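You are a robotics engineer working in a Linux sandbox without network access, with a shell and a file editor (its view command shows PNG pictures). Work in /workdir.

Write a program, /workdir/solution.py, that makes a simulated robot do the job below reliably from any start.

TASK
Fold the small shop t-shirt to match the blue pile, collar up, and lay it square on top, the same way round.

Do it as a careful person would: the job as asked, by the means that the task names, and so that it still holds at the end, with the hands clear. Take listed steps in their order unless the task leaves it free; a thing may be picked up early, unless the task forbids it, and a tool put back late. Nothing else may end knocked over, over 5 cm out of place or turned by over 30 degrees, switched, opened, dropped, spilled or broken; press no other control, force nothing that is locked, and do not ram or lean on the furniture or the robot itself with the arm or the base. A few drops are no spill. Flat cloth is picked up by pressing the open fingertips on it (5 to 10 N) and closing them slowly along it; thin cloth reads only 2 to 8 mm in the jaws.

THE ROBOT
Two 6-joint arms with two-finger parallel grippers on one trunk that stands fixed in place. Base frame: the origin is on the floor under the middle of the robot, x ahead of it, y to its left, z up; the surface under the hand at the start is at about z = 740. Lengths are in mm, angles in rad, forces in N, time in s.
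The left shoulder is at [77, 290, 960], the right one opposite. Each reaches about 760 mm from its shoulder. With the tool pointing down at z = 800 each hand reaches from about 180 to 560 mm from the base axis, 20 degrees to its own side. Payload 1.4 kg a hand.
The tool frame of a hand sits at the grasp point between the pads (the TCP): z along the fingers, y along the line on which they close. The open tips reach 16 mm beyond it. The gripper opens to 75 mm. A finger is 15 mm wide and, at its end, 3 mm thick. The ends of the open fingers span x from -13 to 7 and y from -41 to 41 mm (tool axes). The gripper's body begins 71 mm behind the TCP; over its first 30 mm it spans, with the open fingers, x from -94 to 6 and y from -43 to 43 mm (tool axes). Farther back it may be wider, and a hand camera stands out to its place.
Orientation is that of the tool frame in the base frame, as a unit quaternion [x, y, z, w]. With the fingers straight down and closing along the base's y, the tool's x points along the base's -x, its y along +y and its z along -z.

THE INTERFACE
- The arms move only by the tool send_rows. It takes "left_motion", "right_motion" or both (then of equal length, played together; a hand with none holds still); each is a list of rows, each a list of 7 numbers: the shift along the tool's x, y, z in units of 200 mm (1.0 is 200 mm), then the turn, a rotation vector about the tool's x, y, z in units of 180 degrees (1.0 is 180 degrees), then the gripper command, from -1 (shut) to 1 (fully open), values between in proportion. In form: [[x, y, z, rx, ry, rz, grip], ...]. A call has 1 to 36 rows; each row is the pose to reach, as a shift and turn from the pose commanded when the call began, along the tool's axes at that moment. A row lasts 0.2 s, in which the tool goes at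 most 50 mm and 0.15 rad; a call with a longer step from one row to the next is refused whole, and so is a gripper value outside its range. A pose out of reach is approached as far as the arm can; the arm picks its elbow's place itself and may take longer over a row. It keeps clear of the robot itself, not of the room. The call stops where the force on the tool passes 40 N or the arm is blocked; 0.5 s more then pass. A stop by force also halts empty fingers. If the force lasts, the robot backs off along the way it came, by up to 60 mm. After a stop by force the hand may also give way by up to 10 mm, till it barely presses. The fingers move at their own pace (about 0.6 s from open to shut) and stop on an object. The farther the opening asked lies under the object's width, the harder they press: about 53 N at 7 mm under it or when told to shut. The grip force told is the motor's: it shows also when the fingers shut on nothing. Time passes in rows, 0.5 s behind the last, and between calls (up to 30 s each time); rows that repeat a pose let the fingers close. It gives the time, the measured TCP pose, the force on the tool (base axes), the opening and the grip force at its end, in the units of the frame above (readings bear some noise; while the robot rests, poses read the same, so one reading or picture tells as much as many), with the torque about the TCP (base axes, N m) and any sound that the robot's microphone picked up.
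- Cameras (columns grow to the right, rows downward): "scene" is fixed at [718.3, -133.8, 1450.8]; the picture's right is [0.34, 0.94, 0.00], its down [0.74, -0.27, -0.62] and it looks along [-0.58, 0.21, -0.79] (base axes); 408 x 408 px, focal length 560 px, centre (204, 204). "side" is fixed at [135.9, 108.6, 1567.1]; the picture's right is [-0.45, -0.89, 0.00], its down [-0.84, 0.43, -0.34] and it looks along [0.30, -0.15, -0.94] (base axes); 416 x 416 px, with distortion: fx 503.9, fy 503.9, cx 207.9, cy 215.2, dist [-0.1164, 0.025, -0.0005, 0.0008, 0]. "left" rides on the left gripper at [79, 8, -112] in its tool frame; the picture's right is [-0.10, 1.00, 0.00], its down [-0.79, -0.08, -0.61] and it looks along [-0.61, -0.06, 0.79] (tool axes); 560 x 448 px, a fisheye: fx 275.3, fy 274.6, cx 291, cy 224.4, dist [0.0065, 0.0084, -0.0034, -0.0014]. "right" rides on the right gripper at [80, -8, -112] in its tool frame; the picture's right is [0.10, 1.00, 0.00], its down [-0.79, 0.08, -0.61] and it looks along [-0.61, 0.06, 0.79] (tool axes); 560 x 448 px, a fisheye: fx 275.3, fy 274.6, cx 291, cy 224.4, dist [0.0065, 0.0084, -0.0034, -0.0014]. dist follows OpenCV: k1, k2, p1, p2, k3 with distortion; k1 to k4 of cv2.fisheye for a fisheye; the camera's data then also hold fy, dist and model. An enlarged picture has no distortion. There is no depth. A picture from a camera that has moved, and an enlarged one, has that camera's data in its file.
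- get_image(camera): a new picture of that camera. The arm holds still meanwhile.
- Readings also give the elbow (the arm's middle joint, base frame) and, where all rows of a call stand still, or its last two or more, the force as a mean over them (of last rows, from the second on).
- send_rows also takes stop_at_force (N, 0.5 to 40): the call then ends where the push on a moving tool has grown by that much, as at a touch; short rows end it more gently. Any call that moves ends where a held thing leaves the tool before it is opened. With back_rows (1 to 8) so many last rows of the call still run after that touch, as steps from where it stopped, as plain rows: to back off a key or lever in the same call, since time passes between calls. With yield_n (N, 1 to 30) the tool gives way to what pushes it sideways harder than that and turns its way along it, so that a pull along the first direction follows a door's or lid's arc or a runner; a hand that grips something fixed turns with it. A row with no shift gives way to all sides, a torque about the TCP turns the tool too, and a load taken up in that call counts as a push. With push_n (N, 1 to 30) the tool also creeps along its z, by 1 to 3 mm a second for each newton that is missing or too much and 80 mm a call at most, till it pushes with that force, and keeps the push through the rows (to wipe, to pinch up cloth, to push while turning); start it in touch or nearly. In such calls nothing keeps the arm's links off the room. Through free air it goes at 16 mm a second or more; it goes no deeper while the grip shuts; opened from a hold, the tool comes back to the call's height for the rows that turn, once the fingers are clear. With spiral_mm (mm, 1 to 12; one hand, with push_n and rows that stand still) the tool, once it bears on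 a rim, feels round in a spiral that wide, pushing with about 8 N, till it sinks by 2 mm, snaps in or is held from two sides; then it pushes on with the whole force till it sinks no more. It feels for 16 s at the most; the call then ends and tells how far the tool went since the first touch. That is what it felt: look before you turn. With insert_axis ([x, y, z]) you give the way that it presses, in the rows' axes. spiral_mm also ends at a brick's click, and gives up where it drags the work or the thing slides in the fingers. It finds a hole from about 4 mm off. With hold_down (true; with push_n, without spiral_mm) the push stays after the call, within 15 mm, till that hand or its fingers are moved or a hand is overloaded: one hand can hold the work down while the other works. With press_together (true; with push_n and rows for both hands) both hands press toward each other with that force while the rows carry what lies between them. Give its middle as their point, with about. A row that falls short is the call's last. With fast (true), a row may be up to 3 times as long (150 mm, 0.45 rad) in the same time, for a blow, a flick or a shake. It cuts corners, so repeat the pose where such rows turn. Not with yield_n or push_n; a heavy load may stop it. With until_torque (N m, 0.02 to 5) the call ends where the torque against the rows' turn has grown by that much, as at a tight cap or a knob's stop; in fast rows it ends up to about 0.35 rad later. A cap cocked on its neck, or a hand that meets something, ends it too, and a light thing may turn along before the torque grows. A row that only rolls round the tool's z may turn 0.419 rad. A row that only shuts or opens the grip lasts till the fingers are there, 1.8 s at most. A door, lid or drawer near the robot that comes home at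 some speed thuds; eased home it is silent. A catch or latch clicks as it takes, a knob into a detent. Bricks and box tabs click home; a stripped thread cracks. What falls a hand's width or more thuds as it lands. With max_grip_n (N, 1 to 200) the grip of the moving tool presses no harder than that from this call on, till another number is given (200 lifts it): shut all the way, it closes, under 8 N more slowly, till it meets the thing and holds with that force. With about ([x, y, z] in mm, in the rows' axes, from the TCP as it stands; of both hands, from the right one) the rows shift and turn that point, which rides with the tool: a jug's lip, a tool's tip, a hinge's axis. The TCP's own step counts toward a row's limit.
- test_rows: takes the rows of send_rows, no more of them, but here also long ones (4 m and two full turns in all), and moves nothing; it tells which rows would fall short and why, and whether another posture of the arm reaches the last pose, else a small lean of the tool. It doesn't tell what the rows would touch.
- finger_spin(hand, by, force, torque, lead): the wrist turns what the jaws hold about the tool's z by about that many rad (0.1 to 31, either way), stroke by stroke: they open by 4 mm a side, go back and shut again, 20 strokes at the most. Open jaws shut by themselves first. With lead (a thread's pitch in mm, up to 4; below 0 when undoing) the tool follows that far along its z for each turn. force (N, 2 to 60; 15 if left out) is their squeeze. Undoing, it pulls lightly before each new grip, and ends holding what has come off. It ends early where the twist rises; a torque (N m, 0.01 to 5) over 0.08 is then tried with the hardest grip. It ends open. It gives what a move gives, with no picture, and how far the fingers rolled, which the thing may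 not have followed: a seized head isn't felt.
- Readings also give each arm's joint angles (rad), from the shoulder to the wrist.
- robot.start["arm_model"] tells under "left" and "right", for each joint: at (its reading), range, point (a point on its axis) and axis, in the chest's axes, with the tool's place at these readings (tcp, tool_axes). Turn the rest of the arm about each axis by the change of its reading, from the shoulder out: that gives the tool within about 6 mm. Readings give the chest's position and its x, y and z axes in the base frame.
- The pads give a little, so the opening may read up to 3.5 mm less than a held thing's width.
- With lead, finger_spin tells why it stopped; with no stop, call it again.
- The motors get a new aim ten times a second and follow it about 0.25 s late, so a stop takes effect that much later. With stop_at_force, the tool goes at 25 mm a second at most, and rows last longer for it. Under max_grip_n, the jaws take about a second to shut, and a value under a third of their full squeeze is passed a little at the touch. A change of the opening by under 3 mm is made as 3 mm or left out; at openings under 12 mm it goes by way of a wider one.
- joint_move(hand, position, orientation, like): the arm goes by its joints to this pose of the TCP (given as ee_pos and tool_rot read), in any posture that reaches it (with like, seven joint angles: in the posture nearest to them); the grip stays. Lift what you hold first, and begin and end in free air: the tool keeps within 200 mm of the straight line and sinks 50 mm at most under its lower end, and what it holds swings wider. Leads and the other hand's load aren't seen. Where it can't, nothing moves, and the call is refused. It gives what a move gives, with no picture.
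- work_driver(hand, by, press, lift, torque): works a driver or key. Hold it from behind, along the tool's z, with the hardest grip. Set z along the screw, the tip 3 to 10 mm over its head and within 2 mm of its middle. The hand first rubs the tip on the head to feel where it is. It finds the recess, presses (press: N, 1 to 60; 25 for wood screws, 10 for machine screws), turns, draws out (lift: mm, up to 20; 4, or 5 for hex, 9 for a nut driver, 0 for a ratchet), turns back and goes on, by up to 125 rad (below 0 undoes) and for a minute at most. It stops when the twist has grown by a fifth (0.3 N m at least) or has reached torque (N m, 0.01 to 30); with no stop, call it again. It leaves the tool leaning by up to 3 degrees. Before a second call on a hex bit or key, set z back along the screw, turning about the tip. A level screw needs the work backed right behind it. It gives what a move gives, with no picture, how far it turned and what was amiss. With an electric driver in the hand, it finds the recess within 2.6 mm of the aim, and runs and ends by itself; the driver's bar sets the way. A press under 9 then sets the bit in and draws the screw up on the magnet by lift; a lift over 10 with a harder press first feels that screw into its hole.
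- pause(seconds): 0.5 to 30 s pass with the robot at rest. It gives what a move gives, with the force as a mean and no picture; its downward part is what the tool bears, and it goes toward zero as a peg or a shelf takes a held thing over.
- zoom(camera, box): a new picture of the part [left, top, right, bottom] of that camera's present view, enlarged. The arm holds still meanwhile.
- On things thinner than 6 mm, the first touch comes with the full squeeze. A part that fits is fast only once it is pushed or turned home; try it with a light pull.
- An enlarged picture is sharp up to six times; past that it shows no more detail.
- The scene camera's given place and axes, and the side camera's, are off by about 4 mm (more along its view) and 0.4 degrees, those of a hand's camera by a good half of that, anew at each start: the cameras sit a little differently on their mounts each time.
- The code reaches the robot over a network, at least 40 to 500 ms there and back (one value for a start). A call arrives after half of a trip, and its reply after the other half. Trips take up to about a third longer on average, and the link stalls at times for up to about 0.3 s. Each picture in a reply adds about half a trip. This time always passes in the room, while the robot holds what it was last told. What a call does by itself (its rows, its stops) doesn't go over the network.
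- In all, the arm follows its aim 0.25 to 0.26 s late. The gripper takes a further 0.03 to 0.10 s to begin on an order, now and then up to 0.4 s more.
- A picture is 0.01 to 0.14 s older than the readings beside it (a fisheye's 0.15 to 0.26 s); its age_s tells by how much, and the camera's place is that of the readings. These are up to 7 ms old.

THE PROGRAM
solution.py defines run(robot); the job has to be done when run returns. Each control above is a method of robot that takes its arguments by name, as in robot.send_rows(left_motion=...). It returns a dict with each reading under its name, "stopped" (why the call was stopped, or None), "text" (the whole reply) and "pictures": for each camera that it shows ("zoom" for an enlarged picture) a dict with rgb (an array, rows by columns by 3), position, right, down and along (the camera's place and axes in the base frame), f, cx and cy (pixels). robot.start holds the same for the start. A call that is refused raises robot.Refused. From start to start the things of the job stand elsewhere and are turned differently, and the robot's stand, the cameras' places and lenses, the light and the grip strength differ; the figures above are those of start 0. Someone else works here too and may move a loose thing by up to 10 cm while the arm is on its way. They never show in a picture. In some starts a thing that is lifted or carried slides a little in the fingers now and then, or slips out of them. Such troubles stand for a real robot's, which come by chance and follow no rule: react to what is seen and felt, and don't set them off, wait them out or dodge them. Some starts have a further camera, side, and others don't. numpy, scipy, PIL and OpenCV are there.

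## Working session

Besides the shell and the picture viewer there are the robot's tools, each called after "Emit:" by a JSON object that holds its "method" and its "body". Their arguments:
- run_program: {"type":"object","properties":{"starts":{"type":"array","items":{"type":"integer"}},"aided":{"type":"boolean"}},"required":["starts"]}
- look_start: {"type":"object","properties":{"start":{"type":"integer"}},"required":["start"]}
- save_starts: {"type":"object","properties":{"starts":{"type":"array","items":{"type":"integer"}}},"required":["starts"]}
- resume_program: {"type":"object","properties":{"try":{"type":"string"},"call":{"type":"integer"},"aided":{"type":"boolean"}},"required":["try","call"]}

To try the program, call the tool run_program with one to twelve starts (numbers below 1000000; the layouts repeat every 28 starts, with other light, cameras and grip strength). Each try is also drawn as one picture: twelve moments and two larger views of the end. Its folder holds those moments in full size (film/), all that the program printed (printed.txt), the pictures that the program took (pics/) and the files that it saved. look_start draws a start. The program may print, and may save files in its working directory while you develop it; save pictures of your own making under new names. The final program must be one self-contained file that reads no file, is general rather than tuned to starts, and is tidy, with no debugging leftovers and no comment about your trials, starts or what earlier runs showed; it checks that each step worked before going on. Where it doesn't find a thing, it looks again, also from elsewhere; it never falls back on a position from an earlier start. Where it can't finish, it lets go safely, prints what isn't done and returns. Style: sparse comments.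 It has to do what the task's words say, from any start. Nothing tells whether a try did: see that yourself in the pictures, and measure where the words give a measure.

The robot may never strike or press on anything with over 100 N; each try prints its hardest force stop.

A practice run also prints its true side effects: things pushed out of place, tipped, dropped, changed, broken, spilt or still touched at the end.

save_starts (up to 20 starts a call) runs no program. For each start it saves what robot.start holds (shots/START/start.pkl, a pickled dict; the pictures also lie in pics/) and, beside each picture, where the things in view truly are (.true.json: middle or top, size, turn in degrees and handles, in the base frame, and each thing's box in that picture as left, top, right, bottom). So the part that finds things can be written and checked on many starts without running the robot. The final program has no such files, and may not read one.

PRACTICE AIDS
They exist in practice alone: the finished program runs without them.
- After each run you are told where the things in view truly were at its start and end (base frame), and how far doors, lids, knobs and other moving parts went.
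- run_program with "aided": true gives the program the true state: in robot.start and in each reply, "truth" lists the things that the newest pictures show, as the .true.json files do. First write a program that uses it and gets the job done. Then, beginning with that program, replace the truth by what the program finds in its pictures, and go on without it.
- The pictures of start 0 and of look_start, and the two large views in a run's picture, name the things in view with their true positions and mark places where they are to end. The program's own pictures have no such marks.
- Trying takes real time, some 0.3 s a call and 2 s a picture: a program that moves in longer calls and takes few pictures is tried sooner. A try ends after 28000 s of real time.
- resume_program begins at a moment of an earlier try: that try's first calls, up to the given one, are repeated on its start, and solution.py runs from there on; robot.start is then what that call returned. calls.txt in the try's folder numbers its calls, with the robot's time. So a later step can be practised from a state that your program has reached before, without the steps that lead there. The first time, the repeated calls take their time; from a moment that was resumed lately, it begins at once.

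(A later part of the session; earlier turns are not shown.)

```bash
cd /workdir && cat src/c_hands.py
```

```text
class Hands:
    """Moves both hands; a waypoint is the true place of the fingertips, their attitude and the opening."""

    def __init__(self, robot):
        self.robot, self.state = robot, robot.start
        self.arms = {h: Arm(h, robot.start) for h in HANDS}
        self.command = {h: self.joints(h) for h in HANDS}
        self.goal = dict(self.command)
        self.opening = {h: self.width(h) for h in HANDS}

    def joints(self, hand):
        return np.array(self.state[hand + "_joint angles"])[JOINTS]

    def tip(self, hand):
        return self.arms[hand].tip(self.joints(hand))[:2]

    def aim(self, hand):
        return self.arms[hand].tip(self.goal[hand])[:2]

    def width(self, hand):
        return self.state[hand + "_width"]

    def push(self, hand):
        return self.state[hand + "_contact_force"][2]

    def give(self, hand):
        """How far the command lies under the fingertips."""
        return self.tip(hand)[0][2] - self.arms[hand].tip(self.command[hand])[0][2]

    def view(self, camera, extra=np.zeros(6)):
        picture = self.robot.get_image(camera=camera)["pictures"][camera]
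        return View(picture, self.arms[camera], self.joints(camera)) if camera in HANDS else View(picture, extra=extra)

    def row(self, hand, start, end):
        """The shift and turn, in the tool's axes, between two sets of joint angles."""
        (P, R), (p, r) = (self.arms[hand].forward(q[:6])[:2] for q in (start, end))
        return R.T @ (p - P), R.T @ turn_between(R, r)

    def spaced(self, rows):
        """The rows as vectors, with more put in where a step would be too long."""
        out = {h: [np.append(self.command[h], self.opening[h])] for h in rows}
        for ends in zip(*rows.values()):
            steps = [self.row(h, out[h][-1], q) for h, (q, _) in zip(rows, ends)]
            excess = max(max(np.linalg.norm(shift) / 44, np.linalg.norm(swing) / 0.13) for shift, swing in steps)
            for hand, end in zip(rows, ends):
                out[hand].extend(np.linspace(out[hand][-1], np.append(*end), int(excess) + 2)[1:])
        return {h: r[1:] for h, r in out.items()}

    def send(self, rows):
        """Play rows of (joint angles, opening) for one hand or both."""
        rows = self.spaced(rows)
        for first in range(0, len(next(iter(rows.values()))), 36):
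            motions = {}
            for hand, steps in rows.items():
                part = steps[first:first + 36]
                moves = [(*self.row(hand, self.command[hand], step), step[6]) for step in part]
                motions[hand + "_motion"] = [np.r_[shift / 200, swing / np.pi, np.clip(w / 37.5 - 1, -1, 1)].tolist()
                                             for shift, swing, w in moves]
            self.state = self.robot.send_rows(**motions)
            cut = self.state["stopped"] or "out of reach" in self.state["text"] and "a pose was out of reach"
            for hand, steps in rows.items():
                last = steps[first:first + 36][-1]
                self.command[hand], self.opening[hand] = last[:6], last[6]
                if cut:
                    self.command[hand] = self.goal[hand] = self.joints(hand)
            if cut:
                raise Missed(cut)

    def reset(self, hand):
        """In free air, make the robot's command again the one that is kept here."""
        P, R = self.arms[hand].forward(self.command[hand])[:2]
        orientation, like = Rotation.from_matrix(R).as_quat().tolist(), np.insert(self.command[hand], 2, 0).tolist()
        self.state = self.robot.joint_move(hand=hand, position=P.tolist(), orientation=orientation, like=like)

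    def follow(self, paths, speed=200, rest=0):
        """Each hand passes its waypoints on straight lines, in step with the other."""
        rows = {h: [(self.command[h], self.opening[h])] for h in paths}
        for points in zip(*paths.values()):
            legs = {h: self.leg(self.arms[h], rows[h][-1], *point) for h, point in zip(paths, points)}
            count = int(max(max(length / (0.2 * speed), swing / 0.1) for _, length, swing in legs.values())) + 1
            for hand, (at, _, _) in legs.items():
                rows[hand] += [at(t) for t in np.arange(1, count + 1) / count]
        self.goal.update({h: r[-1][0] for h, r in rows.items()})
        self.send({h: r[1:] + r[-1:] * rest for h, r in rows.items()})

    @staticmethod
    def leg(arm, start, tip, R, opening=None):
        (q0, w0), q1 = start, arm.solve(np.array(tip, float), R)
        a, b, w1 = arm.tip(q0)[0], arm.tip(q1)[0], w0 if opening is None else opening

        def at(t):
            q = q0 + (q1 - q0) * t
            return arm.solve(a + (b - a) * t, arm.tip(q)[1], q), w0 + (w1 - w0) * t
        return at, np.linalg.norm(b - a), np.abs(q1 - q0)[3:].max()

    def go(self, goals, speed=200, rest=0):
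        self.follow({h: [g] for h, g in goals.items()}, speed, rest)

    def creep(self, hand, tip, R):
        """A short move that allows for how far the joints now trail their command."""
        self.goal[hand] = self.arms[hand].solve(tip, R)
        step = self.goal[hand] - self.joints(hand)
        self.send({hand: [(self.command[hand] + step * t, self.opening[hand]) for t in QUARTERS]})

    def settle(self, hands):
        """Make up for the joints' friction."""
        lag = {h: np.clip(self.goal[h] - self.joints(h), -0.03, 0.03) for h in hands
               if np.linalg.norm(self.aim(h)[0] - self.tip(h)[0]) > 2.5}
        if lag:
            self.send({h: [(self.command[h] + lag[h], self.opening[h])] for h in lag})

    def shifted(self, hand, shift, swing=np.zeros(3)):
        """The present command, with the fingertips moved by shift and turned by swing."""
        arm = self.arms[hand]
        p, R, _ = arm.tip(self.command[hand])
        return arm.solve(p + shift, turn(swing) @ R, self.command[hand])

    def press(self, hands, force, first=14, deepest=22):
        """Sink in steps till each hand bears on what lies under it, as its force or the arm's give shows."""
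        step = dict.fromkeys(hands, first)
        for _ in range(9):
            self.send({h: [(self.shifted(h, -UP * d * t), self.opening[h]) for t in (0.5, 1)] for h, d in step.items()})
            step = {h: np.clip(1.5 * (force - self.push(h)), 4, 9) for h in hands
                    if self.give(h) < (deepest if self.push(h) < force - 0.7 else 9)}
            if not step:
                return
        raise Missed("the fingers did not come to rest on the cloth")

    def close(self, hands, drift=np.zeros(3), least=EMPTY):
        """Shut the fingers slowly, and check that each hand then holds something."""
        shares = np.minimum(np.arange(1, 9) / 6, 1)
        try:
            self.send({h: [(self.shifted(h, drift * t), self.opening[h] * (1 - t)) for t in shares] for h in hands})
        except Missed as stop:
            if "left the tool" not in str(stop):  # cloth that is still being gathered can read as lost
                raise
            self.send({h: [(self.shifted(h, -5 * UP), 0)] * 3 for h in hands})
        self.check_hold(hands, least)

    def check_hold(self, hands, least=EMPTY):
        if any(self.width(h) < least for h in hands):
            raise Missed("the fingers have no hold of the cloth")

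    def slide(self, paths, force, deepest=26):
        """Lead hands that press on the cloth through their waypoints, keeping up their push, and lift them."""
        for points in zip(*[path + path[-1:] for path in paths.values()]):
            rows = {}
            for hand, (p, R) in zip(paths, points):
                miss = at_height(p - self.tip(hand)[0], 0)
                lift = np.clip(max(1.3 * (self.push(hand) - force), self.give(hand) - deepest), -5, 5)
                step = unit(miss) * min(np.linalg.norm(miss), 60) + UP * lift
                swing = turn_between(self.arms[hand].tip(self.command[hand])[1], R)
                rows[hand] = [(self.shifted(hand, step * t, swing * t), self.opening[hand]) for t in QUARTERS]
            self.send(rows)
        ends = {h: self.tip(h) for h in paths}
        self.follow({h: [(p - self.give(h) * UP, R), (at_height(p, 850), R)] for h, (p, R) in ends.items()})

    def skim(self, hand, direction, length):
        """Advance a fingertip that rests on the table, easing off where it digs in."""
        start = self.tip(hand)[0]
        for _ in range(10):
            left = length - (self.tip(hand)[0] - start) @ direction
            if left < 2.5:
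                return
            lift = np.clip(min(self.push(hand) - 3, self.give(hand) - 2), -2, 7)
            step = direction * min(left, 7) * (self.push(hand) < 14) + UP * lift
            self.send({hand: [(self.shifted(hand, step * t), self.opening[hand]) for t in (0.5, 1)]})
        raise Missed("the finger does not slide under the cloth")

    def rise(self, z):
        low = [h for h in HANDS if self.aim(h)[0][2] < z - 5]
        if low:
            self.go({h: (at_height(self.aim(h)[0], z), self.aim(h)[1]) for h in low})
```

```bash
cd /workdir && cat src/d_job.py src/z_run.py; cat src/e20.py; cat final.sh dryall.sh build.py
```

```text
# Half the shirt's outline with the hem's corner folded in, and with the whole side folded in.
TUCKED = np.array([(0, 98), (277, 152), (257, 186), (350, 265), (440, 164), *Shirt.NECK], float)
STRIP = np.array([(0, 100), (250, 105), (470, 105), *Shirt.NECK], float)
FOLDED = (226, 204)
WITH_COLLAR = (244, 215)
PILE_TOP = TABLE + 41
# In the shirt's frame: where it is pinched, and where that spot is laid.
CORNER = (25, 168), (25, 42)
SLEEVE = (347, 249), (378, -41)
SHOULDER, LANDING, INSET = 459, 60, 22
# The shoulders' taut arc over the fold; the hands draw together so that the hanging sleeves come down inside.
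LIFT = (332, 0, 228, 35), (335, 0, 178, 30)
SWING = (285, -3, 188, 22), (228, -13, 190, 12), (174, -21, 172, 5)
DESCENT = (128, -21, 139, 0), (89, -12, 95, 0), (67, 0, 48, 0), (LANDING, 0, 18, 0)
# The point of the folded shirt that trails right behind the grip in towing, and where on the pile its middle is aimed.
DRAG = np.array([-9.0, 18.0])
AIM = (9, -4)
# Towing: the way still to go, the fingertips' height and their lean.
CLIMB = np.array([(0, 800, 5), (12, 826, 8), (45, 848, 10), (85, 865, 12), (130, 878, 12),
                  (180, 882, 12), (215, 872, 15), (250, 865, 22), (330, 800, 30)], float)


def strip(left, right):
    """The outline of the shirt with both sides folded in, to these distances from its middle."""
    sides = (STRIP[:, 1] > 90)[:, None] * [0, 1]
    return joined(STRIP + sides * (left - 105), STRIP + sides * (right - 105))


def abreast(frame, apart, *points):
    """Paths of both hands, side by side, through points of (u, spread, height over the table, lean[, opening])."""
    return {h: [(frame(u, (apart + spread) * SIDE[h], TABLE + z), sideways(h, frame.angle, 30, lean), *opening)
                for u, spread, z, lean, *opening in points] for h in HANDS}


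class Job:
    """The steps of the job; self.shirt is the frame at the hem's middle, self.packet that of the folded shirt."""

    def __init__(self, robot):
        self.hands = Hands(robot)
        self.arms = self.hands.arms
        self.mounts = {camera: np.zeros(6) for camera in robot.start["pictures"] if camera not in HANDS}
        self.halves = self.shirt = self.packet = self.size = self.pile = self.mark = None
        self.nearest = self.hem = self.berth = None
        self.tried = 0

    def outline(self):
        return joined(self.halves["left"], self.halves["right"])

    def glance(self, *hands):
        return [self.hands.view(h) for h in hands] + [self.hands.view(*mount) for mount in self.mounts.items()]

    def lookout(self, hand, centre, side=None, height=935):
        arm = self.arms[hand]
        p = at_height(centre, 0) + 150 * toward(90 * SIDE[hand] if side is None else side)
        p = at_height(arm.base, height) + toward(arm.bearing(p)) * np.clip(arm.distance(p), 260, 440)
        yaw = arm.bearing(p) + np.clip(wrap(heading(centre[:2] - p[:2]) - arm.bearing(p)), -105, 105)
        return p, attitude(yaw), 75

    def look(self, centre):
        self.hands.rise(850)
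        self.hands.go({h: self.lookout(h, centre) for h in HANDS}, rest=1)
        return self.glance(*HANDS)

    def rest(self, hand):
        return np.array([320, 430 * SIDE[hand], 930]), attitude(-30 * SIDE[hand]), 75

    def alone(self, hand, goal, rest=0):
        """Move one hand to its goal and the other out of its way."""
        self.hands.rise(830)
        self.hands.go({h: goal if h == hand else self.rest(h) for h in HANDS}, rest=rest)

    def search(self, outline, guess, turns=24):
        """Look for the cloth near its last place, then round it: its rough frame, and the views."""
        centre, views = guess(*(outline.min(0) + outline.max(0)) / 2), []
        for shift in ((0, 0, 0), (-80, 150, 0), (80, -150, 0)):
            views += self.look(centre + shift)
            chart = Map(views, CLOTH, 6, self.pile.place(rectangle(290, 270)))
            frame, score = chart.search(outline, guess.angle + np.arange(-turns, turns + 1, 4))
            if score > 0.4:
                return frame, views
        raise Failed("the shirt is not to be seen")

    def find_shirt(self):
        frame, views = self.search(self.outline(), self.shirt)
        self.shirt = Edges(views, radius=2).fit(self.outline, frame, 20)[0]
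        return views

    def find_packet(self):
        frame, views = self.search(rectangle(*FOLDED), self.packet, 40)
        self.packet, self.size = Edges(views, radius=7, least_slope=-1).fit(rectangle, frame, 20, FOLDED, (20, 20))

    def refit(self, views, shape, frame, spot, within, radius=0, size=()):
        """The frame, and the size parameters of the outline shape(*size), as these views show them round the spot."""
        at = Frame(frame(*spot), frame.angle)
        edges = Edges(views, radius=radius, spot=at.origin, within=within)
        at, size = edges.fit(lambda *s: shape(*s) - spot, at, 20, size, [15] * len(size))
        frame = Frame(at(-spot[0], -spot[1]), at.angle)
        if Map(views, CLOTH + radius, 5).agreement(frame.place(shape(*size)), at.origin, within) < 0.5:
            raise Missed("the shirt is not where it was")
        return frame, size

    def survey(self):
        """Find the shirt and the pile, and calibrate arms and cameras on the shirt's outline."""
        H = self.hands
        views = [H.view(h) for h in HANDS]
        for p, yaw, tilt, roll in (((480, 150, 900), -20, 15, 20), ((400, 300, 950), 90, 0, 0),
                                   ((420, 250, 955), -5, 10, -70), ((300, 400, 930), 20, 0, -60)):
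            p = np.array(p) + self.tried * np.array([0, 40, 10])
            H.go({h: (p * [1, SIDE[h], 1], attitude(yaw * SIDE[h], tilt, roll * SIDE[h]), 20) for h in HANDS}, rest=1)
            views += [H.view(h) for h in HANDS]
        fixed = {camera: H.view(camera) for camera in self.mounts}
        views += fixed.values()
        frame, score = Map(views, CLOTH, 10).search(Shirt(None).outline(), range(-180, 180, 5))
        if score < 0.4:
            raise Missed("no flat shirt is to be seen")
        shirt = calibrate(Shirt(frame), views, self.arms)
        self.mounts = {camera: view.extra for camera, view in fixed.items()}
        self.shirt, self.halves = shirt.frame, dict.fromkeys(HANDS, shirt.half)
        covered = self.shirt.place(self.outline())
        self.pile, score = Map(views, PILE_TOP - 6, 8, covered).search(rectangle(*WITH_COLLAR), range(-90, 90, 6))
        if score < 0.25:
            raise Missed("no pile is to be seen")
        self.nearest = covered[:, 0].min() - 20

    def push_along(self, spots, shift, yaw):
        """Press on the cloth with open fingers, at a spot for each hand, and slide it."""
        H = self.hands

        def pose(hand, t, z):
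            p = spots[hand] + shift * t
            return at_height(p, z), self.arms[hand].stance(p, yaw)
        H.rise(830)
        H.go({h: (*pose(h, 0, 850), 50) if h in spots else self.rest(h) for h in HANDS})
        H.go({h: pose(h, 0, CLOTH + 18) for h in spots})
        H.press(spots, 5)
        shares = np.linspace(0, 1, int(np.linalg.norm(shift) / 45) + 2)[1:]
        H.slide({h: [pose(h, t, CLOTH) for t in shares] for h in spots}, 5)

    def centre(self):
        """Bring the shirt to where both arms reach across it."""
        S, outline = self.shirt, self.outline()
        rim = S.place(np.concatenate([np.linspace(a, b, 8) for a, b in zip(outline, np.roll(outline, 1, 0))]))

        def farthest(shift):
            return max(self.arms[h].distance(S(350, -30 * SIDE[h]) + shift) for h in HANDS)

        def gap(shift):
            return np.linalg.norm(np.maximum(np.abs(self.pile.local(rim + shift[:2])) - [122, 112], 0), axis=1).min()
        if farthest(np.zeros(3)) < 645:
            return
        room = max(rim[:, 0].min() - self.nearest, 0)
        shifts = [np.array([-dx, dy, 0.0]) for dx in (0, room / 2, room) for dy in range(-160, 161, 10)]
        shift = min((s for s in shifts if gap(s) >= min(25, gap(np.zeros(3)))),
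                    key=lambda s: max(farthest(s), 600) + 0.15 * np.linalg.norm(s))
        if np.linalg.norm(shift) < 25:
            return
        lead, other = HANDS if shift[1] > 0 else HANDS[::-1]
        across = 55 * SIDE[lead] + 220 * np.sin(np.radians(S.angle)) * (S.angle * SIDE[lead] < 0)
        self.push_along({lead: S(345, 170 * SIDE[lead]), other: S(125, across)}, shift, -15 * SIDE[lead])
        self.shirt = Frame(S.origin + shift[:2], S.angle)
        self.find_shirt()

    def pinch(self, goals, force):
        H = self.hands
        H.go({h: (at_height(p - 4 * toward(self.arms[h].bearing(p)), TABLE + 20), R) for h, (p, R) in goals.items()})
        H.settle(goals)
        H.press(goals, force)
        H.close(goals)

    def carry(self, paths, speed=120, rest=0):
        self.hands.follow(paths, speed, rest)
        self.hands.check_hold(paths)

    def flip(self, hand, spot, target, apex, swing=0):
        """Pinch the flat shirt at the spot and lay that over onto the target."""
        H, arm, S = self.hands, self.arms[hand], self.shirt
        spot, target = (np.array(p) * [1, SIDE[hand]] for p in (spot, target))
        Ra = arm.stance(S(*spot), S.angle)
        self.alone(hand, (S(*spot, 850), Ra, 36))
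        H.go({hand: (S(*spot, TABLE + 45), Ra)}, rest=1)
        a, b = self.refit([H.view(hand)], self.outline, S, spot, 120)[0](*spot), S(*target)
        if np.linalg.norm(a - S(*spot)) > 35:
            raise Missed("the shirt is not where it was")
        Rb = arm.stance(b, S.angle - swing * SIDE[hand])
        self.pinch({hand: (a, Ra)}, 7)
        clearance = np.clip((arm.distance(b) - 665) / 2, 0, 30)  # far out, the hand's body comes near the table

        def arc(t):
            z = TABLE + 6 + clearance * t + apex * abs(np.sin(np.pi * t)) ** 1.3
            return at_height(a + (b - a) * (1 - np.cos(np.pi * t)) / 2, z), blend(Ra, Rb, t)
        self.carry({hand: [arc(t) for t in np.arange(1, 9) / 8]})
        p = H.aim(hand)[0]
        away = p + 25 * unit(b - a) + 8 * UP
        H.follow({hand: [(p, Rb, 40), (p + 8 * UP, Rb), (away, Rb), (at_height(away, 835), Rb)]}, 120)

    def confirm(self, hand, shape, along):
        """Check that the shirt's side, this far from the hem, now has the shape."""
        former, self.halves[hand] = self.halves[hand], shape
        chart = Map(self.find_shirt(), CLOTH + 2, 5)
        if chart.agreement(self.shirt.place(self.outline()), self.shirt(along, 105 * SIDE[hand]), 90) < 0.4:
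            self.halves[hand] = former
            raise Missed("the fold did not stay")

    def fold_corner(self, hand):
        self.flip(hand, *CORNER, 45)
        self.confirm(hand, TUCKED, 40)

    def fold_sleeve(self, hand):
        self.flip(hand, *SLEEVE, 110, 25)
        self.confirm(hand, STRIP, 350)

    def draw_near(self):
        """Slide the upper half toward the robot till both hands reach the shoulders from above."""
        self.hem = self.shirt.origin
        for _ in range(3):
            S = self.shirt

            def farthest(shift):
                return max(self.arms[h].distance(S(446, 84 * SIDE[h]) + shift) for h in HANDS)
            if farthest(np.zeros(3)) < 530:
                return
            shifts = [-length * toward(S.angle) for length in range(30, 260, 10)]
            shift = min(shifts, key=lambda s: max(farthest(s), 512) + 0.2 * np.linalg.norm(s))
            spot = S(max(225, 290 - S.origin[0] - shift[0]), 0)
            self.push_along({"right": spot}, shift, self.arms["right"].bearing(spot + shift / 2))
            self.shirt = Frame(S.origin + shift[:2], S.angle)
            self.find_shoulders()
        raise Failed("the shoulders stay out of reach")

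    def find_shoulders(self):
        self.shirt = self.refit(self.look(self.shirt(400, 0)), strip, self.shirt, (420, 0), 170, 2, (105, 105))[0]

    def fold_down(self):
        """Lift the shoulders and lay them over onto the hem."""
        H, S = self.hands, self.shirt
        H.rise(850)
        H.follow({h: [(S(430, 160 * SIDE[h], 880), sideways(h, S.angle, 30, 10), 64),
                      (S(455, 82 * SIDE[h], 800), sideways(h, S.angle, 35))] for h in HANDS}, rest=1)
        S, widths = self.refit([H.view(h) for h in HANDS], strip, S, (446, 0), 160, 2, (105, 105))
        self.pinch({h: (S(SHOULDER, (width - INSET) * SIDE[h]), sideways(h, S.angle, 35))
                    for h, width in zip(HANDS, widths)}, 8)
        apart, ahead = widths.mean() - INSET + 2, heading(S(446, 0)[:2] - self.hem)
        F = Frame(self.hem + toward(ahead)[:2] * max(0, 262 + 1.8 * abs(ahead) - self.hem[0]), ahead)
        u = F.local(S(SHOULDER, 0))[0]
        try:
            self.carry(abreast(F, apart, (u + 5, 0, 60, 15), (max(u + 20, (u + 320) / 2), 0, 150, 25), *LIFT), rest=1)
            F = self.find_hem(F)
            self.carry(abreast(F, apart, *SWING), rest=1)
            F = self.find_hem(F)
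            F = Frame(F(0, -8), F.angle)  # towing will shift the top layer the other way
            self.carry(abreast(F, apart, *DESCENT), rest=1)
        except Missed:
            H.follow(abreast(S, apart, (SHOULDER - 40, 0, 140, 15), (SHOULDER, 0, 15, 0)), 120)
            raise
        self.packet = Frame(F(116, 0), F.angle + 180)
        self.let_go(F, apart)

    def find_hem(self, guess):
        return self.refit(self.glance(*HANDS), strip, guess, (0, 0), 170, 2, (105, 105))[0]

    def let_go(self, F, apart):
        """Draw the fingers out of the shoulders, feel that they are empty, and stroke the collar flat."""
        H = self.hands
        for _ in range(3):
            H.follow(abreast(F, apart, (LANDING, 0, 18, 0, 30)), rest=2)
            H.follow(abreast(F, apart, (LANDING, 32, 85, 0)), 100, rest=3)
            H.follow(abreast(F, apart, (LANDING, 32, 85, 0, 0)), rest=2)
            if max(map(H.width, HANDS)) < EMPTY:
                break
            H.follow(abreast(F, apart, (LANDING, 0, 18, 0)), 100)
        else:
            raise Failed("the cloth clings to the fingers")
        H.follow(abreast(F, apart, (115, 5, 80, 10), (115, 5, 46, 10)), 120)
        H.settle(HANDS)
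        H.follow(abreast(F, apart, (20, 8, 46, 10), (-12, 8, 49, -3), (-12, 8, 110, -10)), 120)

    def pile_views(self):
        views = []
        for side in np.array([110, 180, -90]) - 25 * self.tried:
            self.alone("right", self.lookout("right", self.pile(0, 0), side, 930), rest=1)
            views.append(self.hands.view("right"))
        return views

    def find_pile(self):
        """The pile's frame; its print lies toward the fold, away from the collar."""
        views = self.pile_views()
        chart = Map(views, PILE_TOP - 6, 6, self.packet.place(rectangle(290, 270)))
        frame, score = chart.search(rectangle(*WITH_COLLAR), range(-90, 90, 4))
        edges = Edges(views, PILE_TOP - 15, 6, 0.2)
        frame = edges.fit(rectangle, frame, 30, FOLDED, (3, 3))[0]
        mark = print_place(views, frame, PILE_TOP - 2)
        if score < 0.3 or mark is None:
            raise Missed("the pile is not to be seen")
        upright = Frame(frame.origin, frame.angle + 90 * round(wrap(heading(-mark)) / 90))
        self.pile = edges.fit(rectangle, upright, 30, FOLDED, (3, 3))[0]
        self.mark = self.pile.local(frame.place(mark))

    def tow(self, start, grip):
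        """The frames that the packet passes when towed by the grip from start onto the pile, and that way's cost."""
        P, t, trail = Frame(self.pile(*AIM), self.pile.angle), np.linspace(0, 1, 21), unit(DRAG - grip)
        axle = grip + 132 * trail
        span = np.linalg.norm(P(*axle) - start(*axle))
        knots = np.array([start(*axle), start(*axle - 0.3 * span * trail),
                          P(*axle + 0.35 * span * trail), P(*axle)])[:, :2]
        axles = np.c_[(1 - t) ** 3, 3 * t * (1 - t) ** 2, 3 * t * t * (1 - t), t ** 3] @ knots
        tangents = np.c_[(1 - t) ** 2, 2 * t * (1 - t), t * t] @ np.diff(knots, axis=0)
        angles = wrap(heading(tangents.T) + 180 - heading(trail))
        way = [Frame(Frame(p, angle)(*-axle), angle) for p, angle in zip(axles, angles)]
        bend = np.abs(np.diff(angles)) / np.linalg.norm(np.diff(axles, axis=0), axis=1)
        near = [F.place(rectangle(*self.size))[:, 0].min() for F in way]
        over = min(self.nearest - 25, near[-1] - 40) - min(near)
        far = max(self.arms["right"].distance(F(*grip)) for F in way) - 540
        return way, (np.max(bend * (1 + t[1:])) / 0.3) ** 2 + (max(over, 0) / 15) ** 2 + (max(far, 0) / 15) ** 2

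    def towing_spot(self, start):
        """The cost of towing the packet from start, and where along its side it is then best taken."""
        def cost(u):
            cramped = max(312 - start(u, -115)[0], 0)  # the hand's camera comes near the trunk
            return self.tow(start, np.array([u, -68]))[1] + (u / 30) ** 2 + (cramped / 15) ** 2
        return min((cost(u), u) for u in range(-40, 21, 10))

    def choose_berth(self, here):
        """The place, not far from here, from which the packet is best towed onto the pile."""
        def cost(F):
            far = max(self.arms["right"].distance(F(0, -100)) - 485, 0)
            return self.towing_spot(F)[0] + (far / 45) ** 2 + (np.linalg.norm(F.origin - here) / 500) ** 2
        return min((Frame(self.pile(u, v), self.pile.angle + angle)
                    for u in range(-120, 241, 30) for v in (320, 360, 400) for angle in (-36, -24, -12, 0)), key=cost)

    def turn_round(self):
        """Press on the packet with both hands and turn it, stroke by stroke, till it is set to be towed to the pile."""
        H = self.hands
        self.find_packet()
        if np.abs(self.size - FOLDED).max() > 45:
            raise Failed("the folded shirt has the wrong size")
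        y = max(self.pile.origin[1] + 430, -60)
        self.berth = self.choose_berth((420, y))
        stage = Frame((np.clip(self.berth.origin[0], 400, 450), y), self.berth.angle)
        for _ in range(7):
            K = self.packet
            missing = wrap(stage.angle - K.angle)
            if abs(missing) < 14 and K.origin[0] > 360:
                return
            strokes = np.ceil(abs(missing) / 64)
            by = missing / strokes + np.clip(missing / 4, -8, 8)
            shift = stage(0, 0) - K(0, 0)
            shift = unit(shift) * min(np.linalg.norm(shift), 45)
            radius = min((self.size / 2 - 34) / np.abs(toward(90 - by / 2 - K.angle)[:2]).clip(0.01))

            def pose(hand, t, z):
                a = 90 + by * (t - 0.5)
                p = K(0, 0) + shift * t + SIDE[hand] * (radius + 5 * min(1, 3 * t)) * toward(a)
                return at_height(p, z), attitude(a - 90, (p[0] - 385) / 10, lean=-15 * SIDE[hand])
            H.follow({h: [(*pose(h, 0, 850), 0), pose(h, 0, TABLE + 28)] for h in HANDS})
            H.settle(HANDS)
            H.press(HANDS, 10, deepest=27)
            H.slide({h: [pose(h, t, CLOTH) for t in np.arange(1, 6) / 5] for h in HANDS}, 10, 31)
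            self.packet = Frame(K(0, 0) + shift, K.angle + missing / strokes)
            self.find_packet()
        raise Failed("the folded shirt does not turn")

    def draw_up(self):
        """Slide the packet to its berth, if towing it from where it lies would be worse."""
        K = self.packet
        shift = self.berth(0, 0) - K(0, 0)
        if self.towing_spot(K)[0] > self.towing_spot(Frame(self.berth.origin, K.angle))[0] + 0.25:
            spot = K(0, 0) + 25 * unit(shift)
            self.push_along({"right": spot}, shift, self.arms["right"].bearing(spot + shift / 2))
            self.packet = Frame(self.berth.origin, K.angle)
            self.find_packet()

    def scoop(self, hand):
        """Slip one finger under the packet's right side and shut the other on it; returns the grip in its frame."""
        H, spot = self.hands, self.towing_spot(self.packet)[1]

        def before(z):
            p = self.packet(spot, -self.size[1] / 2 - 10, TABLE + z)
            R = attitude(self.packet.angle + 4, max(self.arms[hand].distance(p) - 440, 0) / 6, lean=33)
            return p + 25.5 * R[:, 1], R, 48

        def far_side():
            return Edges(self.glance("left"), radius=7).reach(Frame(K.origin, K.angle + 90), 60, 170)
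        self.alone(hand, before(110))
        H.go({hand: before(50)}, rest=1)
        self.packet, self.size = self.refit([H.view(hand)], rectangle, self.packet, (-30, -100), 170, 7, self.size)
        K = self.packet
        lay = far_side()
        H.go({hand: before(12)})
        H.settle([hand])
        H.press([hand], 6, 10)
        H.send({hand: [(H.shifted(hand, max(H.give(hand) - 12, 0) * UP), 48)]})
        H.skim(hand, toward(K.angle + 90), 22)
        H.close([hand], -9 * UP, least=5.2)
        pushed = far_side()
        return K.local(H.tip(hand)[0]) - [0, 0 if None in (lay, pushed) else pushed - lay]

    def stack(self):
        """Take the packet by its side and draw it up onto the pile."""
        H, hand, arm = self.hands, "right", self.arms["right"]
        grip = self.scoop(hand)
        P, way = self.pile, self.tow(self.packet, grip)[0]
        places = np.array([F(*grip) for F in way])
        left = np.r_[np.cumsum(np.linalg.norm(np.diff(places, axis=0), axis=1)[::-1])[::-1], 0]

        def pose(back):
            z, lean = (np.interp(back, CLIMB[:, 0], column) for column in CLIMB.T[1:])
            x, y, angle = (np.interp(-back, -left, column) for column in (*places.T[:2], [F.angle for F in way]))
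            return arm.easy(np.array([x, y, z]), angle, lean)
        self.carry({hand: [pose(back) for back in (*np.arange(left[0] - 15, 270, -50), 250)]}, rest=1)
        for back in CLIMB[-3::-1, 0]:
            H.creep(hand, *pose(back))
        H.settle([hand])
        H.check_hold([hand])
        away = H.tip(hand)[0] + 50 * toward(P.angle - 90)
        H.send({hand: [(H.command[hand], 30)] * 2})
        H.follow({hand: [arm.easy(away, P.angle), (*arm.easy(away + 90 * UP, P.angle), 50)]}, 100)

    def check_pile(self):
        """The heap must be no wider than the pile was, and the print on top must lie over the pile's."""
        views = self.pile_views()
        edges = Edges(views, PILE_TOP, 12, 0.2)
        for quarter in range(4):
            half = WITH_COLLAR[quarter % 2] / 2
            border = edges.reach(Frame(self.pile.origin, self.pile.angle + 90 * quarter), half - 30, half + 150)
            if border is not None and border > half + 25:
                raise Missed("the shirt does not lie square on the pile")
        mark = print_place(views, self.pile, PILE_TOP + 25)
        if mark is None or np.linalg.norm(mark - self.mark) > 50:
            raise Missed("the shirt's print does not lie over the pile's")

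    def clear(self):
        """Set down what is held, let go and lift both hands."""
        H = self.hands
        for hand in HANDS:
            p, R = H.aim(hand)
            if H.opening[hand] == 0 and H.width(hand) > EMPTY and p[2] > PILE_TOP + 25:
                H.go({hand: (at_height(p, PILE_TOP + 25), R)}, 100)
        H.send({h: [(H.command[h], max(H.opening[h], 40))] * 3 for h in HANDS})
        H.rise(880)
        for hand in HANDS:
            H.reset(hand)

    def steps(self):
        """Each step's name, the step, and how to get its bearings again after a miss."""
        sides = [(f"fold the {hand} {part} in", partial(step, hand), self.find_shirt)
                 for hand in HANDS[::-1] for part, step in (("side", self.fold_corner), ("sleeve", self.fold_sleeve))]
        return [("find the shirt and the pile", self.survey, None),
                ("bring the shirt into reach", self.centre, self.find_shirt),
                *sides,
                ("draw the shoulders near", self.draw_near, self.find_shirt),
                ("fold the shirt in half", self.fold_down, self.find_shoulders),
                ("find the pile's collar", self.find_pile, None),
                ("turn the shirt round", self.turn_round, None),
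                ("draw the shirt up to the pile", self.draw_up, self.find_packet),
                ("find the pile again", self.find_pile, None),
                ("lay the shirt on the pile", self.stack, self.find_packet),
                ("see that it lies square", self.check_pile, None)]

    def attempt(self, step, recover):
        for self.tried in range(3):
            try:
                if self.tried:
                    self.clear()
                    if recover:
                        recover()
                return step()
            except (Missed, self.hands.robot.Refused) as miss:
                reason = miss
        raise Failed(reason)


def run(robot):
    job = Job(robot)
    for name, step, recover in job.steps():
        try:
            job.attempt(step, recover)
        except Failed as reason:
            print(f"Not done: could not {name}: {reason}.")
            with suppress(Missed, robot.Refused):
                job.clear()
            return
    print("The shirt lies folded on the pile.")

def skim2(self, hand, direction, length):
    start = self.tip(hand)[0]
    for _ in range(10):
        left = length - (self.tip(hand)[0] - start) @ direction
        if left < 2.5:
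            return
        lag = (self.arms[hand].tip(self.command[hand])[0] - self.tip(hand)[0]) @ direction
        lift = np.clip(max(min(self.push(hand) - 3, self.give(hand) - 2), self.push(hand) - 8, lag - 13), -2, 7)
        step = direction * np.clip(min(left, 19 - lag), 0, 7) + UP * lift
        self.send({hand: [(self.shifted(hand, step * t), self.opening[hand]) for t in (0.5, 1)]})
    raise Missed("the finger does not slide under the cloth")

def run(robot):
    J = Job(Spy(robot)); H = J.hands; hand = "right"; arm = J.arms[hand]
    trace = []
    old_send = H.send
    def send(rows):
        try: old_send(rows)
        finally: trace.append((H.tip(hand)[0], arm.tip(H.command[hand])[0], np.array(H.state["right_contact_force"])))
    H.send = send
    for x, y, a in ((320, -200, 14), (310, -170, 4), (345, -190, 9)):
      for mode in ("old", "ease", "lag", "both"):
        def before(z):
            R = attitude(a + 4, 0, lean=33)
            return np.array([x, y, TABLE + z]) + 25.5 * R[:, 1], R, 48
        try:
            if H.tip(hand)[0][2] > 850: J.alone(hand, before(110))
            H.go({hand: before(50)}, rest=1)
            H.go({hand: before(16)}); H.settle([hand]); H.press([hand], 6, 10)
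            del trace[:-1]
            H.send({hand: [(H.shifted(hand, max(H.give(hand) - (4 if mode in ("ease", "both") else 12), 0) * UP), 48)]})
            d = toward(a + 90)
            (H.skim if mode in ("old", "ease") else partial(skim2, H))(hand, d, 22)
        except Missed as m: log("missed", m)
        p0 = trace[0][0]
        log(f"{x} {mode:5}", " | ".join(f"{(p-p0)@d:.0f} z{(p-p0)[2]:.0f} l{(c-p)@d:.0f} g{(p-c)[2]:.0f} F{-F@d:.0f},{F[2]:.0f}" for p, c, F in trace))
        H.go({hand: (H.aim(hand)[0] + 30 * UP, H.aim(hand)[1])}); H.reset(hand)
cat src/a_base.py src/b_view.py src/c_hands.py src/d_job.py src/z_run.py > solution.py
cat /tmp/ls | tr ' ' '\n' | xargs -P2 -I{} sh -c 'python3 dry.py {} > /tmp/dry{}.txt 2>&1'; for s in $(cat /tmp/ls); do awk -v s=$s '/^==/{k=$2} />>|strain|FAILED|Error/{print s, k, $0}' /tmp/dry$s.txt | cut -c1-90 | awk '!($3=="strain" && $4<21)' | head -6; done
import sys
# usage: build.py part part ...
open('solution.py','w').write(''.join(open(f'src/{f}.py').read() for f in ['a_base','b_view','c_hands','d_job','dbg']+sys.argv[1:]))
```

```bash
cd /workdir && grep -rhoE ".{0,120}out of reach.{0,200}" runs/07*/log.txt runs/07*/calls.txt 2>/dev/null | sort | uniq -c | sort -rn | head -20; ls runs | tail -20; cat src/dbg.py; cat dry.py
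```

```text
      1   MISSED a pose was out of reach
      1   >> 158 ["left hand out of reach, approached as far as the arm can: row 3 (row 3: the arm would meet the robot's body; short by 4.0 mm and 0.0 rad)"]
077_start677
077_start686
077_start690
077_start694
078_start672
078_start673
078_start674
078_start677
078_start682
078_start686
078_start689
078_start690
078_start693
078_start695
078_start696
078_start697
079_start675
079_start679
079_start687
079_start690

import os, pickle, time, traceback
np.set_printoptions(precision=1, suppress=True, linewidth=170)
T0 = time.time(); LOGF = open("log.txt", "w"); REC = []; TAG = ["start"]
def log(*a): print(*a, file=LOGF, flush=True)
def variant():
    if "VAR" in os.environ: return int(os.environ["VAR"])
    return int(os.path.basename(os.getcwd())[:3]) - int(open("/workdir/base.txt").read())
def start_number(): return int(os.getcwd().split("start")[1]) if "start" in os.getcwd() else 0
class Spy:
    def __init__(s, r): s.r = r; s.start = r.start; s.Refused = r.Refused; s.n = 0; s.truth = {}; s.note(r.start)
    def note(s, o):
        for t in o.get("truth") or []:
            s.truth["shirt" if "small" in t["name"] else "pile%d" % (t["centre"][2] > 760)] = t
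    def __getattr__(s, name):
        def call(**k):
            o = getattr(s.r, name)(**k); s.n += 1
            if o.get("pictures"): s.note(o)
            if o.get("stopped"): log("  !!", s.n, o["stopped"][:200])
            ex = [l for l in o["text"].split("\n") if l and not l.startswith(("left_", "right_", "time_s", "chest", "stopped", "taken", "pictures", "stops so far")) and "joints allow" not in l]
            if ex and name != "get_image": log("  >>", s.n, ex)
            return o
        return call
def fr(F): return None if F is None else f"({F.origin[0]:.0f},{F.origin[1]:.0f})@{F.angle:.1f}"
def show(H, tag, hs=HANDS):
    for h in hs:
        p, R = H.tip(h); g, G = H.aim(h); c = H.arms[h].tip(H.command[h])[0]
        log(f"  {tag} #{H.robot.n} t={H.state['time_s']:.0f}/{time.time()-T0:.0f} {h[0]} tip={p.round()} err={(p-g).round()} cmd={(c-p).round()} rerr={np.degrees(turn_between(G,R)).round()} F={np.array(H.state[h+'_contact_force']).round()} w={H.width(h)}")
def after(cls, name, f):
    old = getattr(cls, name)
    def new(s, *a, **k):
        try: r = old(s, *a, **k)
        except Exception as e: f(s, e, *a); raise
        f(s, r, *a); return r
    setattr(cls, name, new)
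def _view(H, v, cam, *_):
    if isinstance(v, Exception): return
    REC.append(dict(tag=TAG[0], cam=cam, picture={**v.picture, "rgb": cv2.imencode(".jpg", v.picture["rgb"], [1, 95])[1]}, view=v, n=H.robot.n, truth=dict(H.robot.truth)))
def dump():
    pickle.dump([{**{k: x for k, x in r.items() if k != "view"}, "position": r["view"].position, "axes": r["view"].axes} for r in REC], open("rec.pkl", "wb"))
after(Hands, "view", _view)
after(Hands, "press", lambda H, r, hs, *a: show(H, f"press {r or ''}", hs))
after(Job, "clear", lambda J, r: log("  CLEAR", r or ""))
after(Hands, "creep", lambda H, r, h, *a: log("  creep", (H.tip(h)[0] - H.aim(h)[0]).round(), r or ""))
_mi = Missed.__init__
def _init(s, *a): _mi(s, *a); log("  MISSED", str(a[0])[:120])
Missed.__init__ = _init
after(Hands, "settle", lambda H, r, hs, *a: TAG[0] == "11" and show(H, "settle", hs))
after(Hands, "close", lambda H, r, hs, *a: show(H, f"close {r or ''}", hs))
after(Hands, "slide", lambda H, r, p, *a: log("  slide", [(p[h][-1][0][:2].round(), (H.aim(h)[0] - p[h][-1][0])[:2].round()) for h in p]))
after(Job, "carry", lambda J, r, p, *a: show(J.hands, "carry", p))
after(Job, "refit", lambda J, r, v, o, F, spot, *a: log(f"  refit pic{len(REC)}", spot, F(*spot)[:2].round(), "->", r if isinstance(r, Exception) else f"{F.local(r[0](*spot)).round()-spot} {r[0].angle-F.angle:.1f} {r[1].round()}"))
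after(Map, "agreement", lambda M, r, *a: log(f"  agree {r:.2f}"))
after(Map, "search", lambda M, r, *a: log(f"  search {fr(r[0])} {r[1]:.2f}"))
after(Job, "find_packet", lambda J, r: log(f"  packet pic{len(REC)}", fr(J.packet), J.size))
_leg = Hands.leg
def leg(arm, start, tip, R, opening=None):
    s = arm.strain(np.array(tip, float), R)
    if s > 6: log("  strain", round(s, 1), np.array(tip).round(), "q", np.degrees(arm.solve(np.array(tip, float), R)).round())
    return _leg(arm, start, tip, R, opening)
Hands.leg = staticmethod(leg)
def save_state(J, k):
    pickle.dump(dict(n=J.hands.robot.n, err={h: J.arms[h].error for h in HANDS}, hands={a: getattr(J.hands, a) for a in ("command", "goal", "opening")},
                     job={a: (("F", x.origin, x.angle) if isinstance(x, Frame) else x) for a, x in J.__dict__.items() if a not in ("hands", "arms")}), open(f"state{k}.pkl", "wb"))
    if k == 0: pickle.dump(J.hands.robot.start, open("start.pkl", "wb"))
def load_state(robot, run, k):
    spy = Spy(robot); spy.start = {**pickle.load(open(f"/workdir/runs/{run}/start.pkl", "rb")), **{a: x for a, x in robot.start.items() if a != "pictures"}}
    J = Job(spy); d = pickle.load(open(f"/workdir/runs/{run}/state{k}.pkl", "rb"))
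    for h in HANDS: J.arms[h].error = d["err"][h]
    J.hands.__dict__.update(d["hands"])
    J.__dict__.update({a: Frame(*x[1:]) if isinstance(x, tuple) and x[0] == "F" else x for a, x in d["job"].items()})
    return J
def play(J, first=0, last=99):
    for k, (name, step, recover) in zip([*range(10), 9.5, 10, 11, 12], J.steps()):
        if not first <= k <= last: continue
        TAG[0] = f"{k}"; log(f"== {k} {name}")
        try: J.attempt(step, recover)
        except Exception as e:
            log("FAILED", traceback.format_exc()[-400:]); print("failed", name, repr(e))
            if k == 12 and "shirt" in J.hands.robot.truth: log("   FINAL", final(J.hands.robot.truth)); save_state(J, k); dump(); return
            TAG[0] = "fail"; J.glance(*HANDS); J.clear(); J.look(J.hands.tip("left")[0] * [1, 0, 1]); dump(); return
        log(f"-- {k} call {J.hands.robot.n} t={J.hands.state['time_s']:.0f}/{time.time()-T0:.0f} pics {len(REC)} shirt", fr(J.shirt), "packet", fr(J.packet), "pile", fr(J.pile))
        t = J.hands.robot.truth.get("shirt")
        if t and 3 <= k <= 5: log("   truth", t["top_z"], J.shirt.local(np.array(t["own_corners"] + [t["neck"]])).round().ravel())
        if t and k == 12: log("   FINAL", final(J.hands.robot.truth))
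        save_state(J, k); dump()
def measure(t):
    """Truth of a folded shirt in its own frame."""
    c = np.array(t["corners"])[:, :2]; neck = np.array(t["neck"][:2]); mid = c.mean(0)
    m = (c + np.roll(c, -1, 0)) / 2; k = np.linalg.norm(m - neck, axis=1).argmin()
    a = heading(m[k] - m[k - 2]); F = Frame(mid, a)
    return F, f"true {fr(F)} size {np.linalg.norm(m[k]-m[k-2]):.0f}x{np.linalg.norm(m[k-1]-m[k-3]):.0f} neck {F.local(neck).round()} hem {F.local(np.array(t['own_corners'])[:2]).round().ravel()} z {t['centre'][2]:.0f} top {t['top_z']:.0f}"
after(Job, "find_packet", lambda J, r: "shirt" in J.hands.robot.truth and log("  ", measure(J.hands.robot.truth["shirt"])[1]))

def final(tr):
    t, p = tr["shirt"], tr["pile1"]; P = Frame(p["centre"], p["yaw"] + 90); F, txt = measure(t); c = P.local(np.array(t["corners"]))
    return f"pile {fr(P)} off {P.local(F.origin).round()} turn {wrap(F.angle - P.angle):.0f} u {c[:,0].min():.0f}..{c[:,0].max():.0f} v {c[:,1].min():.0f}..{c[:,1].max():.0f} {txt}"

after(Job, "scoop", lambda J, r, *a: log("  grip", r if isinstance(r, Exception) else r.round(), "size", J.size, "before", measure(J.hands.robot.truth["shirt"])[1] if "shirt" in J.hands.robot.truth else ""))
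after(Edges, "reach", lambda E, r, *a: log("  reach", r if r is None else round(r)))
_pp = print_place
def print_place(*a):
    r = _pp(*a); log("  print", r); return r

after(Job, "let_go", lambda J, r, *a: log("  let go", r or ""))
after(Job, "choose_berth", lambda J, r, *a: log("  berth", fr(r), J.towing_spot(r)))
after(Hands, "skim", lambda H, r, h, *a: show(H, f"skim {r or ''}", [h]))
after(Hands, "send", lambda H, r, rows: TAG[0] == "9" and max(H.give(h) for h in rows) > 14 and len(rows) == 2 and log("    st", *[f"{h[0]} {H.tip(h)[0].round().astype(int)} g{H.give(h):.0f} F{np.array(H.state[h+'_contact_force']).round().astype(int)}" for h in HANDS]))
# kinematic dry run: python3 dry.py START [VAR]
import sys,os,pickle,runpy,numpy as np
from scipy.spatial.transform import Rotation as Rot
os.makedirs(f'/tmp/dry{sys.argv[1]}',exist_ok=True); os.chdir(f'/tmp/dry{sys.argv[1]}')
os.environ["VAR"]=sys.argv[2] if len(sys.argv)>2 else "0"
G=runpy.run_path('/workdir/solution.py')
s0=pickle.load(open(f'/workdir/shots/{sys.argv[1]}/start.pkl','rb'))
BODY=np.array([[x,y,z] for x in(-94,6) for y in(-55,55) for z in(-71,-101)]+[[95,y,z] for y in(-20,20) for z in(-100,-130)]+[[x,y,-190] for x in(-84,-4) for y in(-40,40)],float)
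class R:
    class Refused(Exception): pass
    def __init__(s):
        s.start=s0; s.arms={h:G['Arm'](h,s0) for h in G['HANDS']}; s.t=0; s.free=False
        s.q={h:np.array(s0[h+'_joint angles'])[G['JOINTS']] for h in s.arms}; s.w={h:75 for h in s.arms}
    def send_rows(s,**k):
        txt=[]
        base={h:s.arms[h].forward(s.q[h])[:2] for h in s.arms}
        n=len(k.get('left_motion') or k.get('right_motion')); assert n<=36
        for i in range(n):
          pts={}
          for h,a in s.arms.items():
            if h+'_motion' in k:
                r=np.array(k[h+'_motion'][i]); P,Q=base[h]; p,q=P+Q@r[:3]*200,Q@G['turn'](r[3:6]*np.pi)
                p0,q0=a.forward(s.q[h])[:2]
                if np.linalg.norm(p-p0)>50 or np.linalg.norm(G['turn_between'](q0,q))>.15: raise s.Refused(f'step {p-p0} {G["turn_between"](q0,q)}')
                s.q[h]=a.solve(p+q@G['TIP'],q,s.q[h]); s.w[h]=(r[6]+1)*37.5
            P,Q,_,J=a.forward(s.q[h]); B=np.vstack([P+BODY@Q.T]); pts[h]=np.vstack([B,J[3:]])
            if B[:,2].min()<752: txt.append(f'LOW {h} {B[:,2].min():.0f}')
            if np.linalg.norm((P+Q@[80,0,-112])[:2]-a.base)<120: txt.append(f'BASE {h} {np.linalg.norm((P+Q@[80,0,-112])[:2]-a.base):.0f}')
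            if ((B[:,0]<168)&(B[:,2]<862)).any(): txt.append(f'BEAM {h} {B[B[:,2]<862][B[B[:,2]<862][:,0].argmin()].round()} tip {(P+Q@G["TIP"]).round()}')
          d=np.linalg.norm(pts['left'][:,None]-pts['right'],axis=2).min()
          if d<35 and len(k)>1 and 'push_n' not in k: txt.append(f'NEAR {d:.0f}')
        s.t+=.2*n+.6
        o=dict(stopped=None,text='\n'.join(txt[:1]+txt[-1:]),time_s=s.t)
        for h,a in s.arms.items():
            p,r,_=a.tip(s.q[h]); floor=744+abs(r[2,1])*s.w[h]/2; q=s.q[h] if p[2]>floor else a.solve(np.r_[p[:2],floor],r,s.q[h])
            o[h+'_joint angles']=np.insert(q,2,0).tolist(); o[h+'_width']=max(s.w[h],6.5*(not s.free)); o[h+'_contact_force']=[0,0,max(0,(floor-p[2])*.7)]
        return o
    def joint_move(s,hand,**k): return s.send_rows(**{hand+'_motion':[[0,0,0,0,0,0,0]]})
    def get_image(s,camera): return dict(pictures={camera:s0['pictures'][camera]},text='')
J=G['Job']; Frame=G['Frame']; log=G['log']
import json
th=json.load(open(f'/workdir/shots/{sys.argv[1]}/pics/000_scene.true.json'))['things']
L=pickle.load(open('/workdir/layouts.pkl','rb'))[int(sys.argv[1])%28]
def survey(s):
    s.shirt=Frame(L['hem'],L['A']); s.pile=Frame(L['pile'],L['P']); s.halves=dict.fromkeys(G['HANDS'],G['Shirt'].TYPICAL); s.nearest=s.shirt.place(s.outline())[:,0].min()-20
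J.survey=survey
_lg=J.let_go
def lg(s,*a): s.hands.robot.r.free=True; _lg(s,*a); s.hands.robot.r.free=False
J.let_go=lg
J.find_shirt=lambda s:s.look(s.shirt(250,0))
J.confirm=lambda s,h,sh,a:(s.halves.update({h:sh}),s.find_shirt())
J.check_pile=lambda s:s.pile_views()
def fp(s): s.look(s.packet(0,0)); s.size=np.array([230,212.])
J.find_packet=fp
J.refit=lambda s,v,o,F,sp,w,r=0,size=():(F,np.array(size,float))
def fpile(s):
    for side in (110,180,-90): s.alone("right", s.lookout("right", s.pile(0, 0), side, 930))
J.find_pile=fpile
class V:
    picture=dict(rgb=np.zeros((2,2,3),np.uint8)); position=axes=0
G['Hands'].view=lambda *a:V()
G['Edges'].__init__=lambda *a,**k:None; G['Edges'].reach=lambda *a:100
G['Spy'].note=lambda s,o:s.truth.update(shirt=dict(corners=[[0,0,0],[1,0,0],[1,1,0],[0,1,0]],neck=[0,0,0],own_corners=[[0,0,0]]*4,centre=[0,0,0],top_z=0),pile1=dict(centre=[0,0],yaw=0))
G['after'](J,'stack',lambda s,r:log('  TOW',G['fr'](s.packet),np.round(s.towing_spot(s.packet),1),np.round([F.angle for F in s.tow(s.packet,np.array([s.towing_spot(s.packet)[1],-68]))[0][::2]])))
try: G['run'](R())
finally: print(open('log.txt').read())
```

```bash
cd /workdir && cat pair.py; cat crn.py; grep -n "packet pic" -A1 runs/078_start677/log.txt | head -40
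```

```text
# pair.py RUN stageA stageB
import sys,os,cv2,numpy as np
ims=[]
for s in sys.argv[2:]:
    os.system(f'python3 st.py {sys.argv[1]} {s}'); ims.append(cv2.imread('v/t.png'))
t=[]
for k in range(12):
    i,j=divmod(k,4)
    for x in ims:
        h,w=x.shape[0]//3,x.shape[1]//4; t.append(cv2.resize(x[i*h:(i+1)*h,j*w:(j+1)*w],(280,290),interpolation=cv2.INTER_AREA))
cv2.imwrite('v/t.png',np.vstack([np.hstack(t[i:i+6]) for i in range(0,len(t),6)]))
from ov import *
import re
rows=[]
for run in sys.argv[1:]:
  for d in sorted(glob.glob(f'runs/{run}_*')):
    R=pickle.load(open(d+'/rec.pkl','rb')); t=R[-1]['truth']; p=t['pile1']; P=Frame(p['centre'],p['yaw']+90); s=t['shirt']
    c=np.array(s['corners']); L=P.local(c); o=[np.argmax(L@k) for k in ([1,1],[1,-1],[-1,-1],[-1,1])]
    g=re.findall(r'grip \[\s*(\S+)\s+(\S+)\]',open(d+'/log.txt').read())[-1]
    rows.append((float(g[0]),f"{d[5:8]} {d[-3:]} L{int(d[-3:])%28:<2} P{P.angle:4.0f} x{P.origin[0]:.0f} grip {float(g[0]):4.0f} | "+'  '.join(f'{L[i,0]:4.0f},{L[i,1]:4.0f},{c[i,2]:.0f}' for i in o)+f" | neck {P.local(np.array(s['neck'])).round()} mid {P.local(np.array(s['centre'])).round()} top {s['top_z']:.0f}"))
for r in sorted(rows): print(r[1])
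80:  packet pic53 (413,91)@187.6 [230.4 216.1]
81-   true (412,88)@-173.2 size 220x210 neck [100.   1.] hem [107.  39. 108. -43.] z 753 top 784
--
97:  packet pic57 (399,53)@159.6 [219.3 226.1]
98-   true (401,56)@-110.7 size 219x204 neck [113.  14.] hem [111.  42. 100. -41.] z 751 top 771
--
113:  packet pic61 (398,72)@106.6 [215.4 231.6]
114-   true (400,70)@-163.9 size 220x206 neck [112.  13.] hem [112.  39. 100. -40.] z 751 top 773
--
127:  packet pic65 (399,71)@54.9 [220.6 220.4]
128-   true (400,66)@145.2 size 215x209 neck [110.   7.] hem [108.  40.  99. -42.] z 751 top 770
--
143:  packet pic69 (401,72)@3.2 [220.5 228.9]
144-   true (400,68)@91.6 size 220x210 neck [113.  10.] hem [105.  41. 107. -43.] z 751 top 774
```

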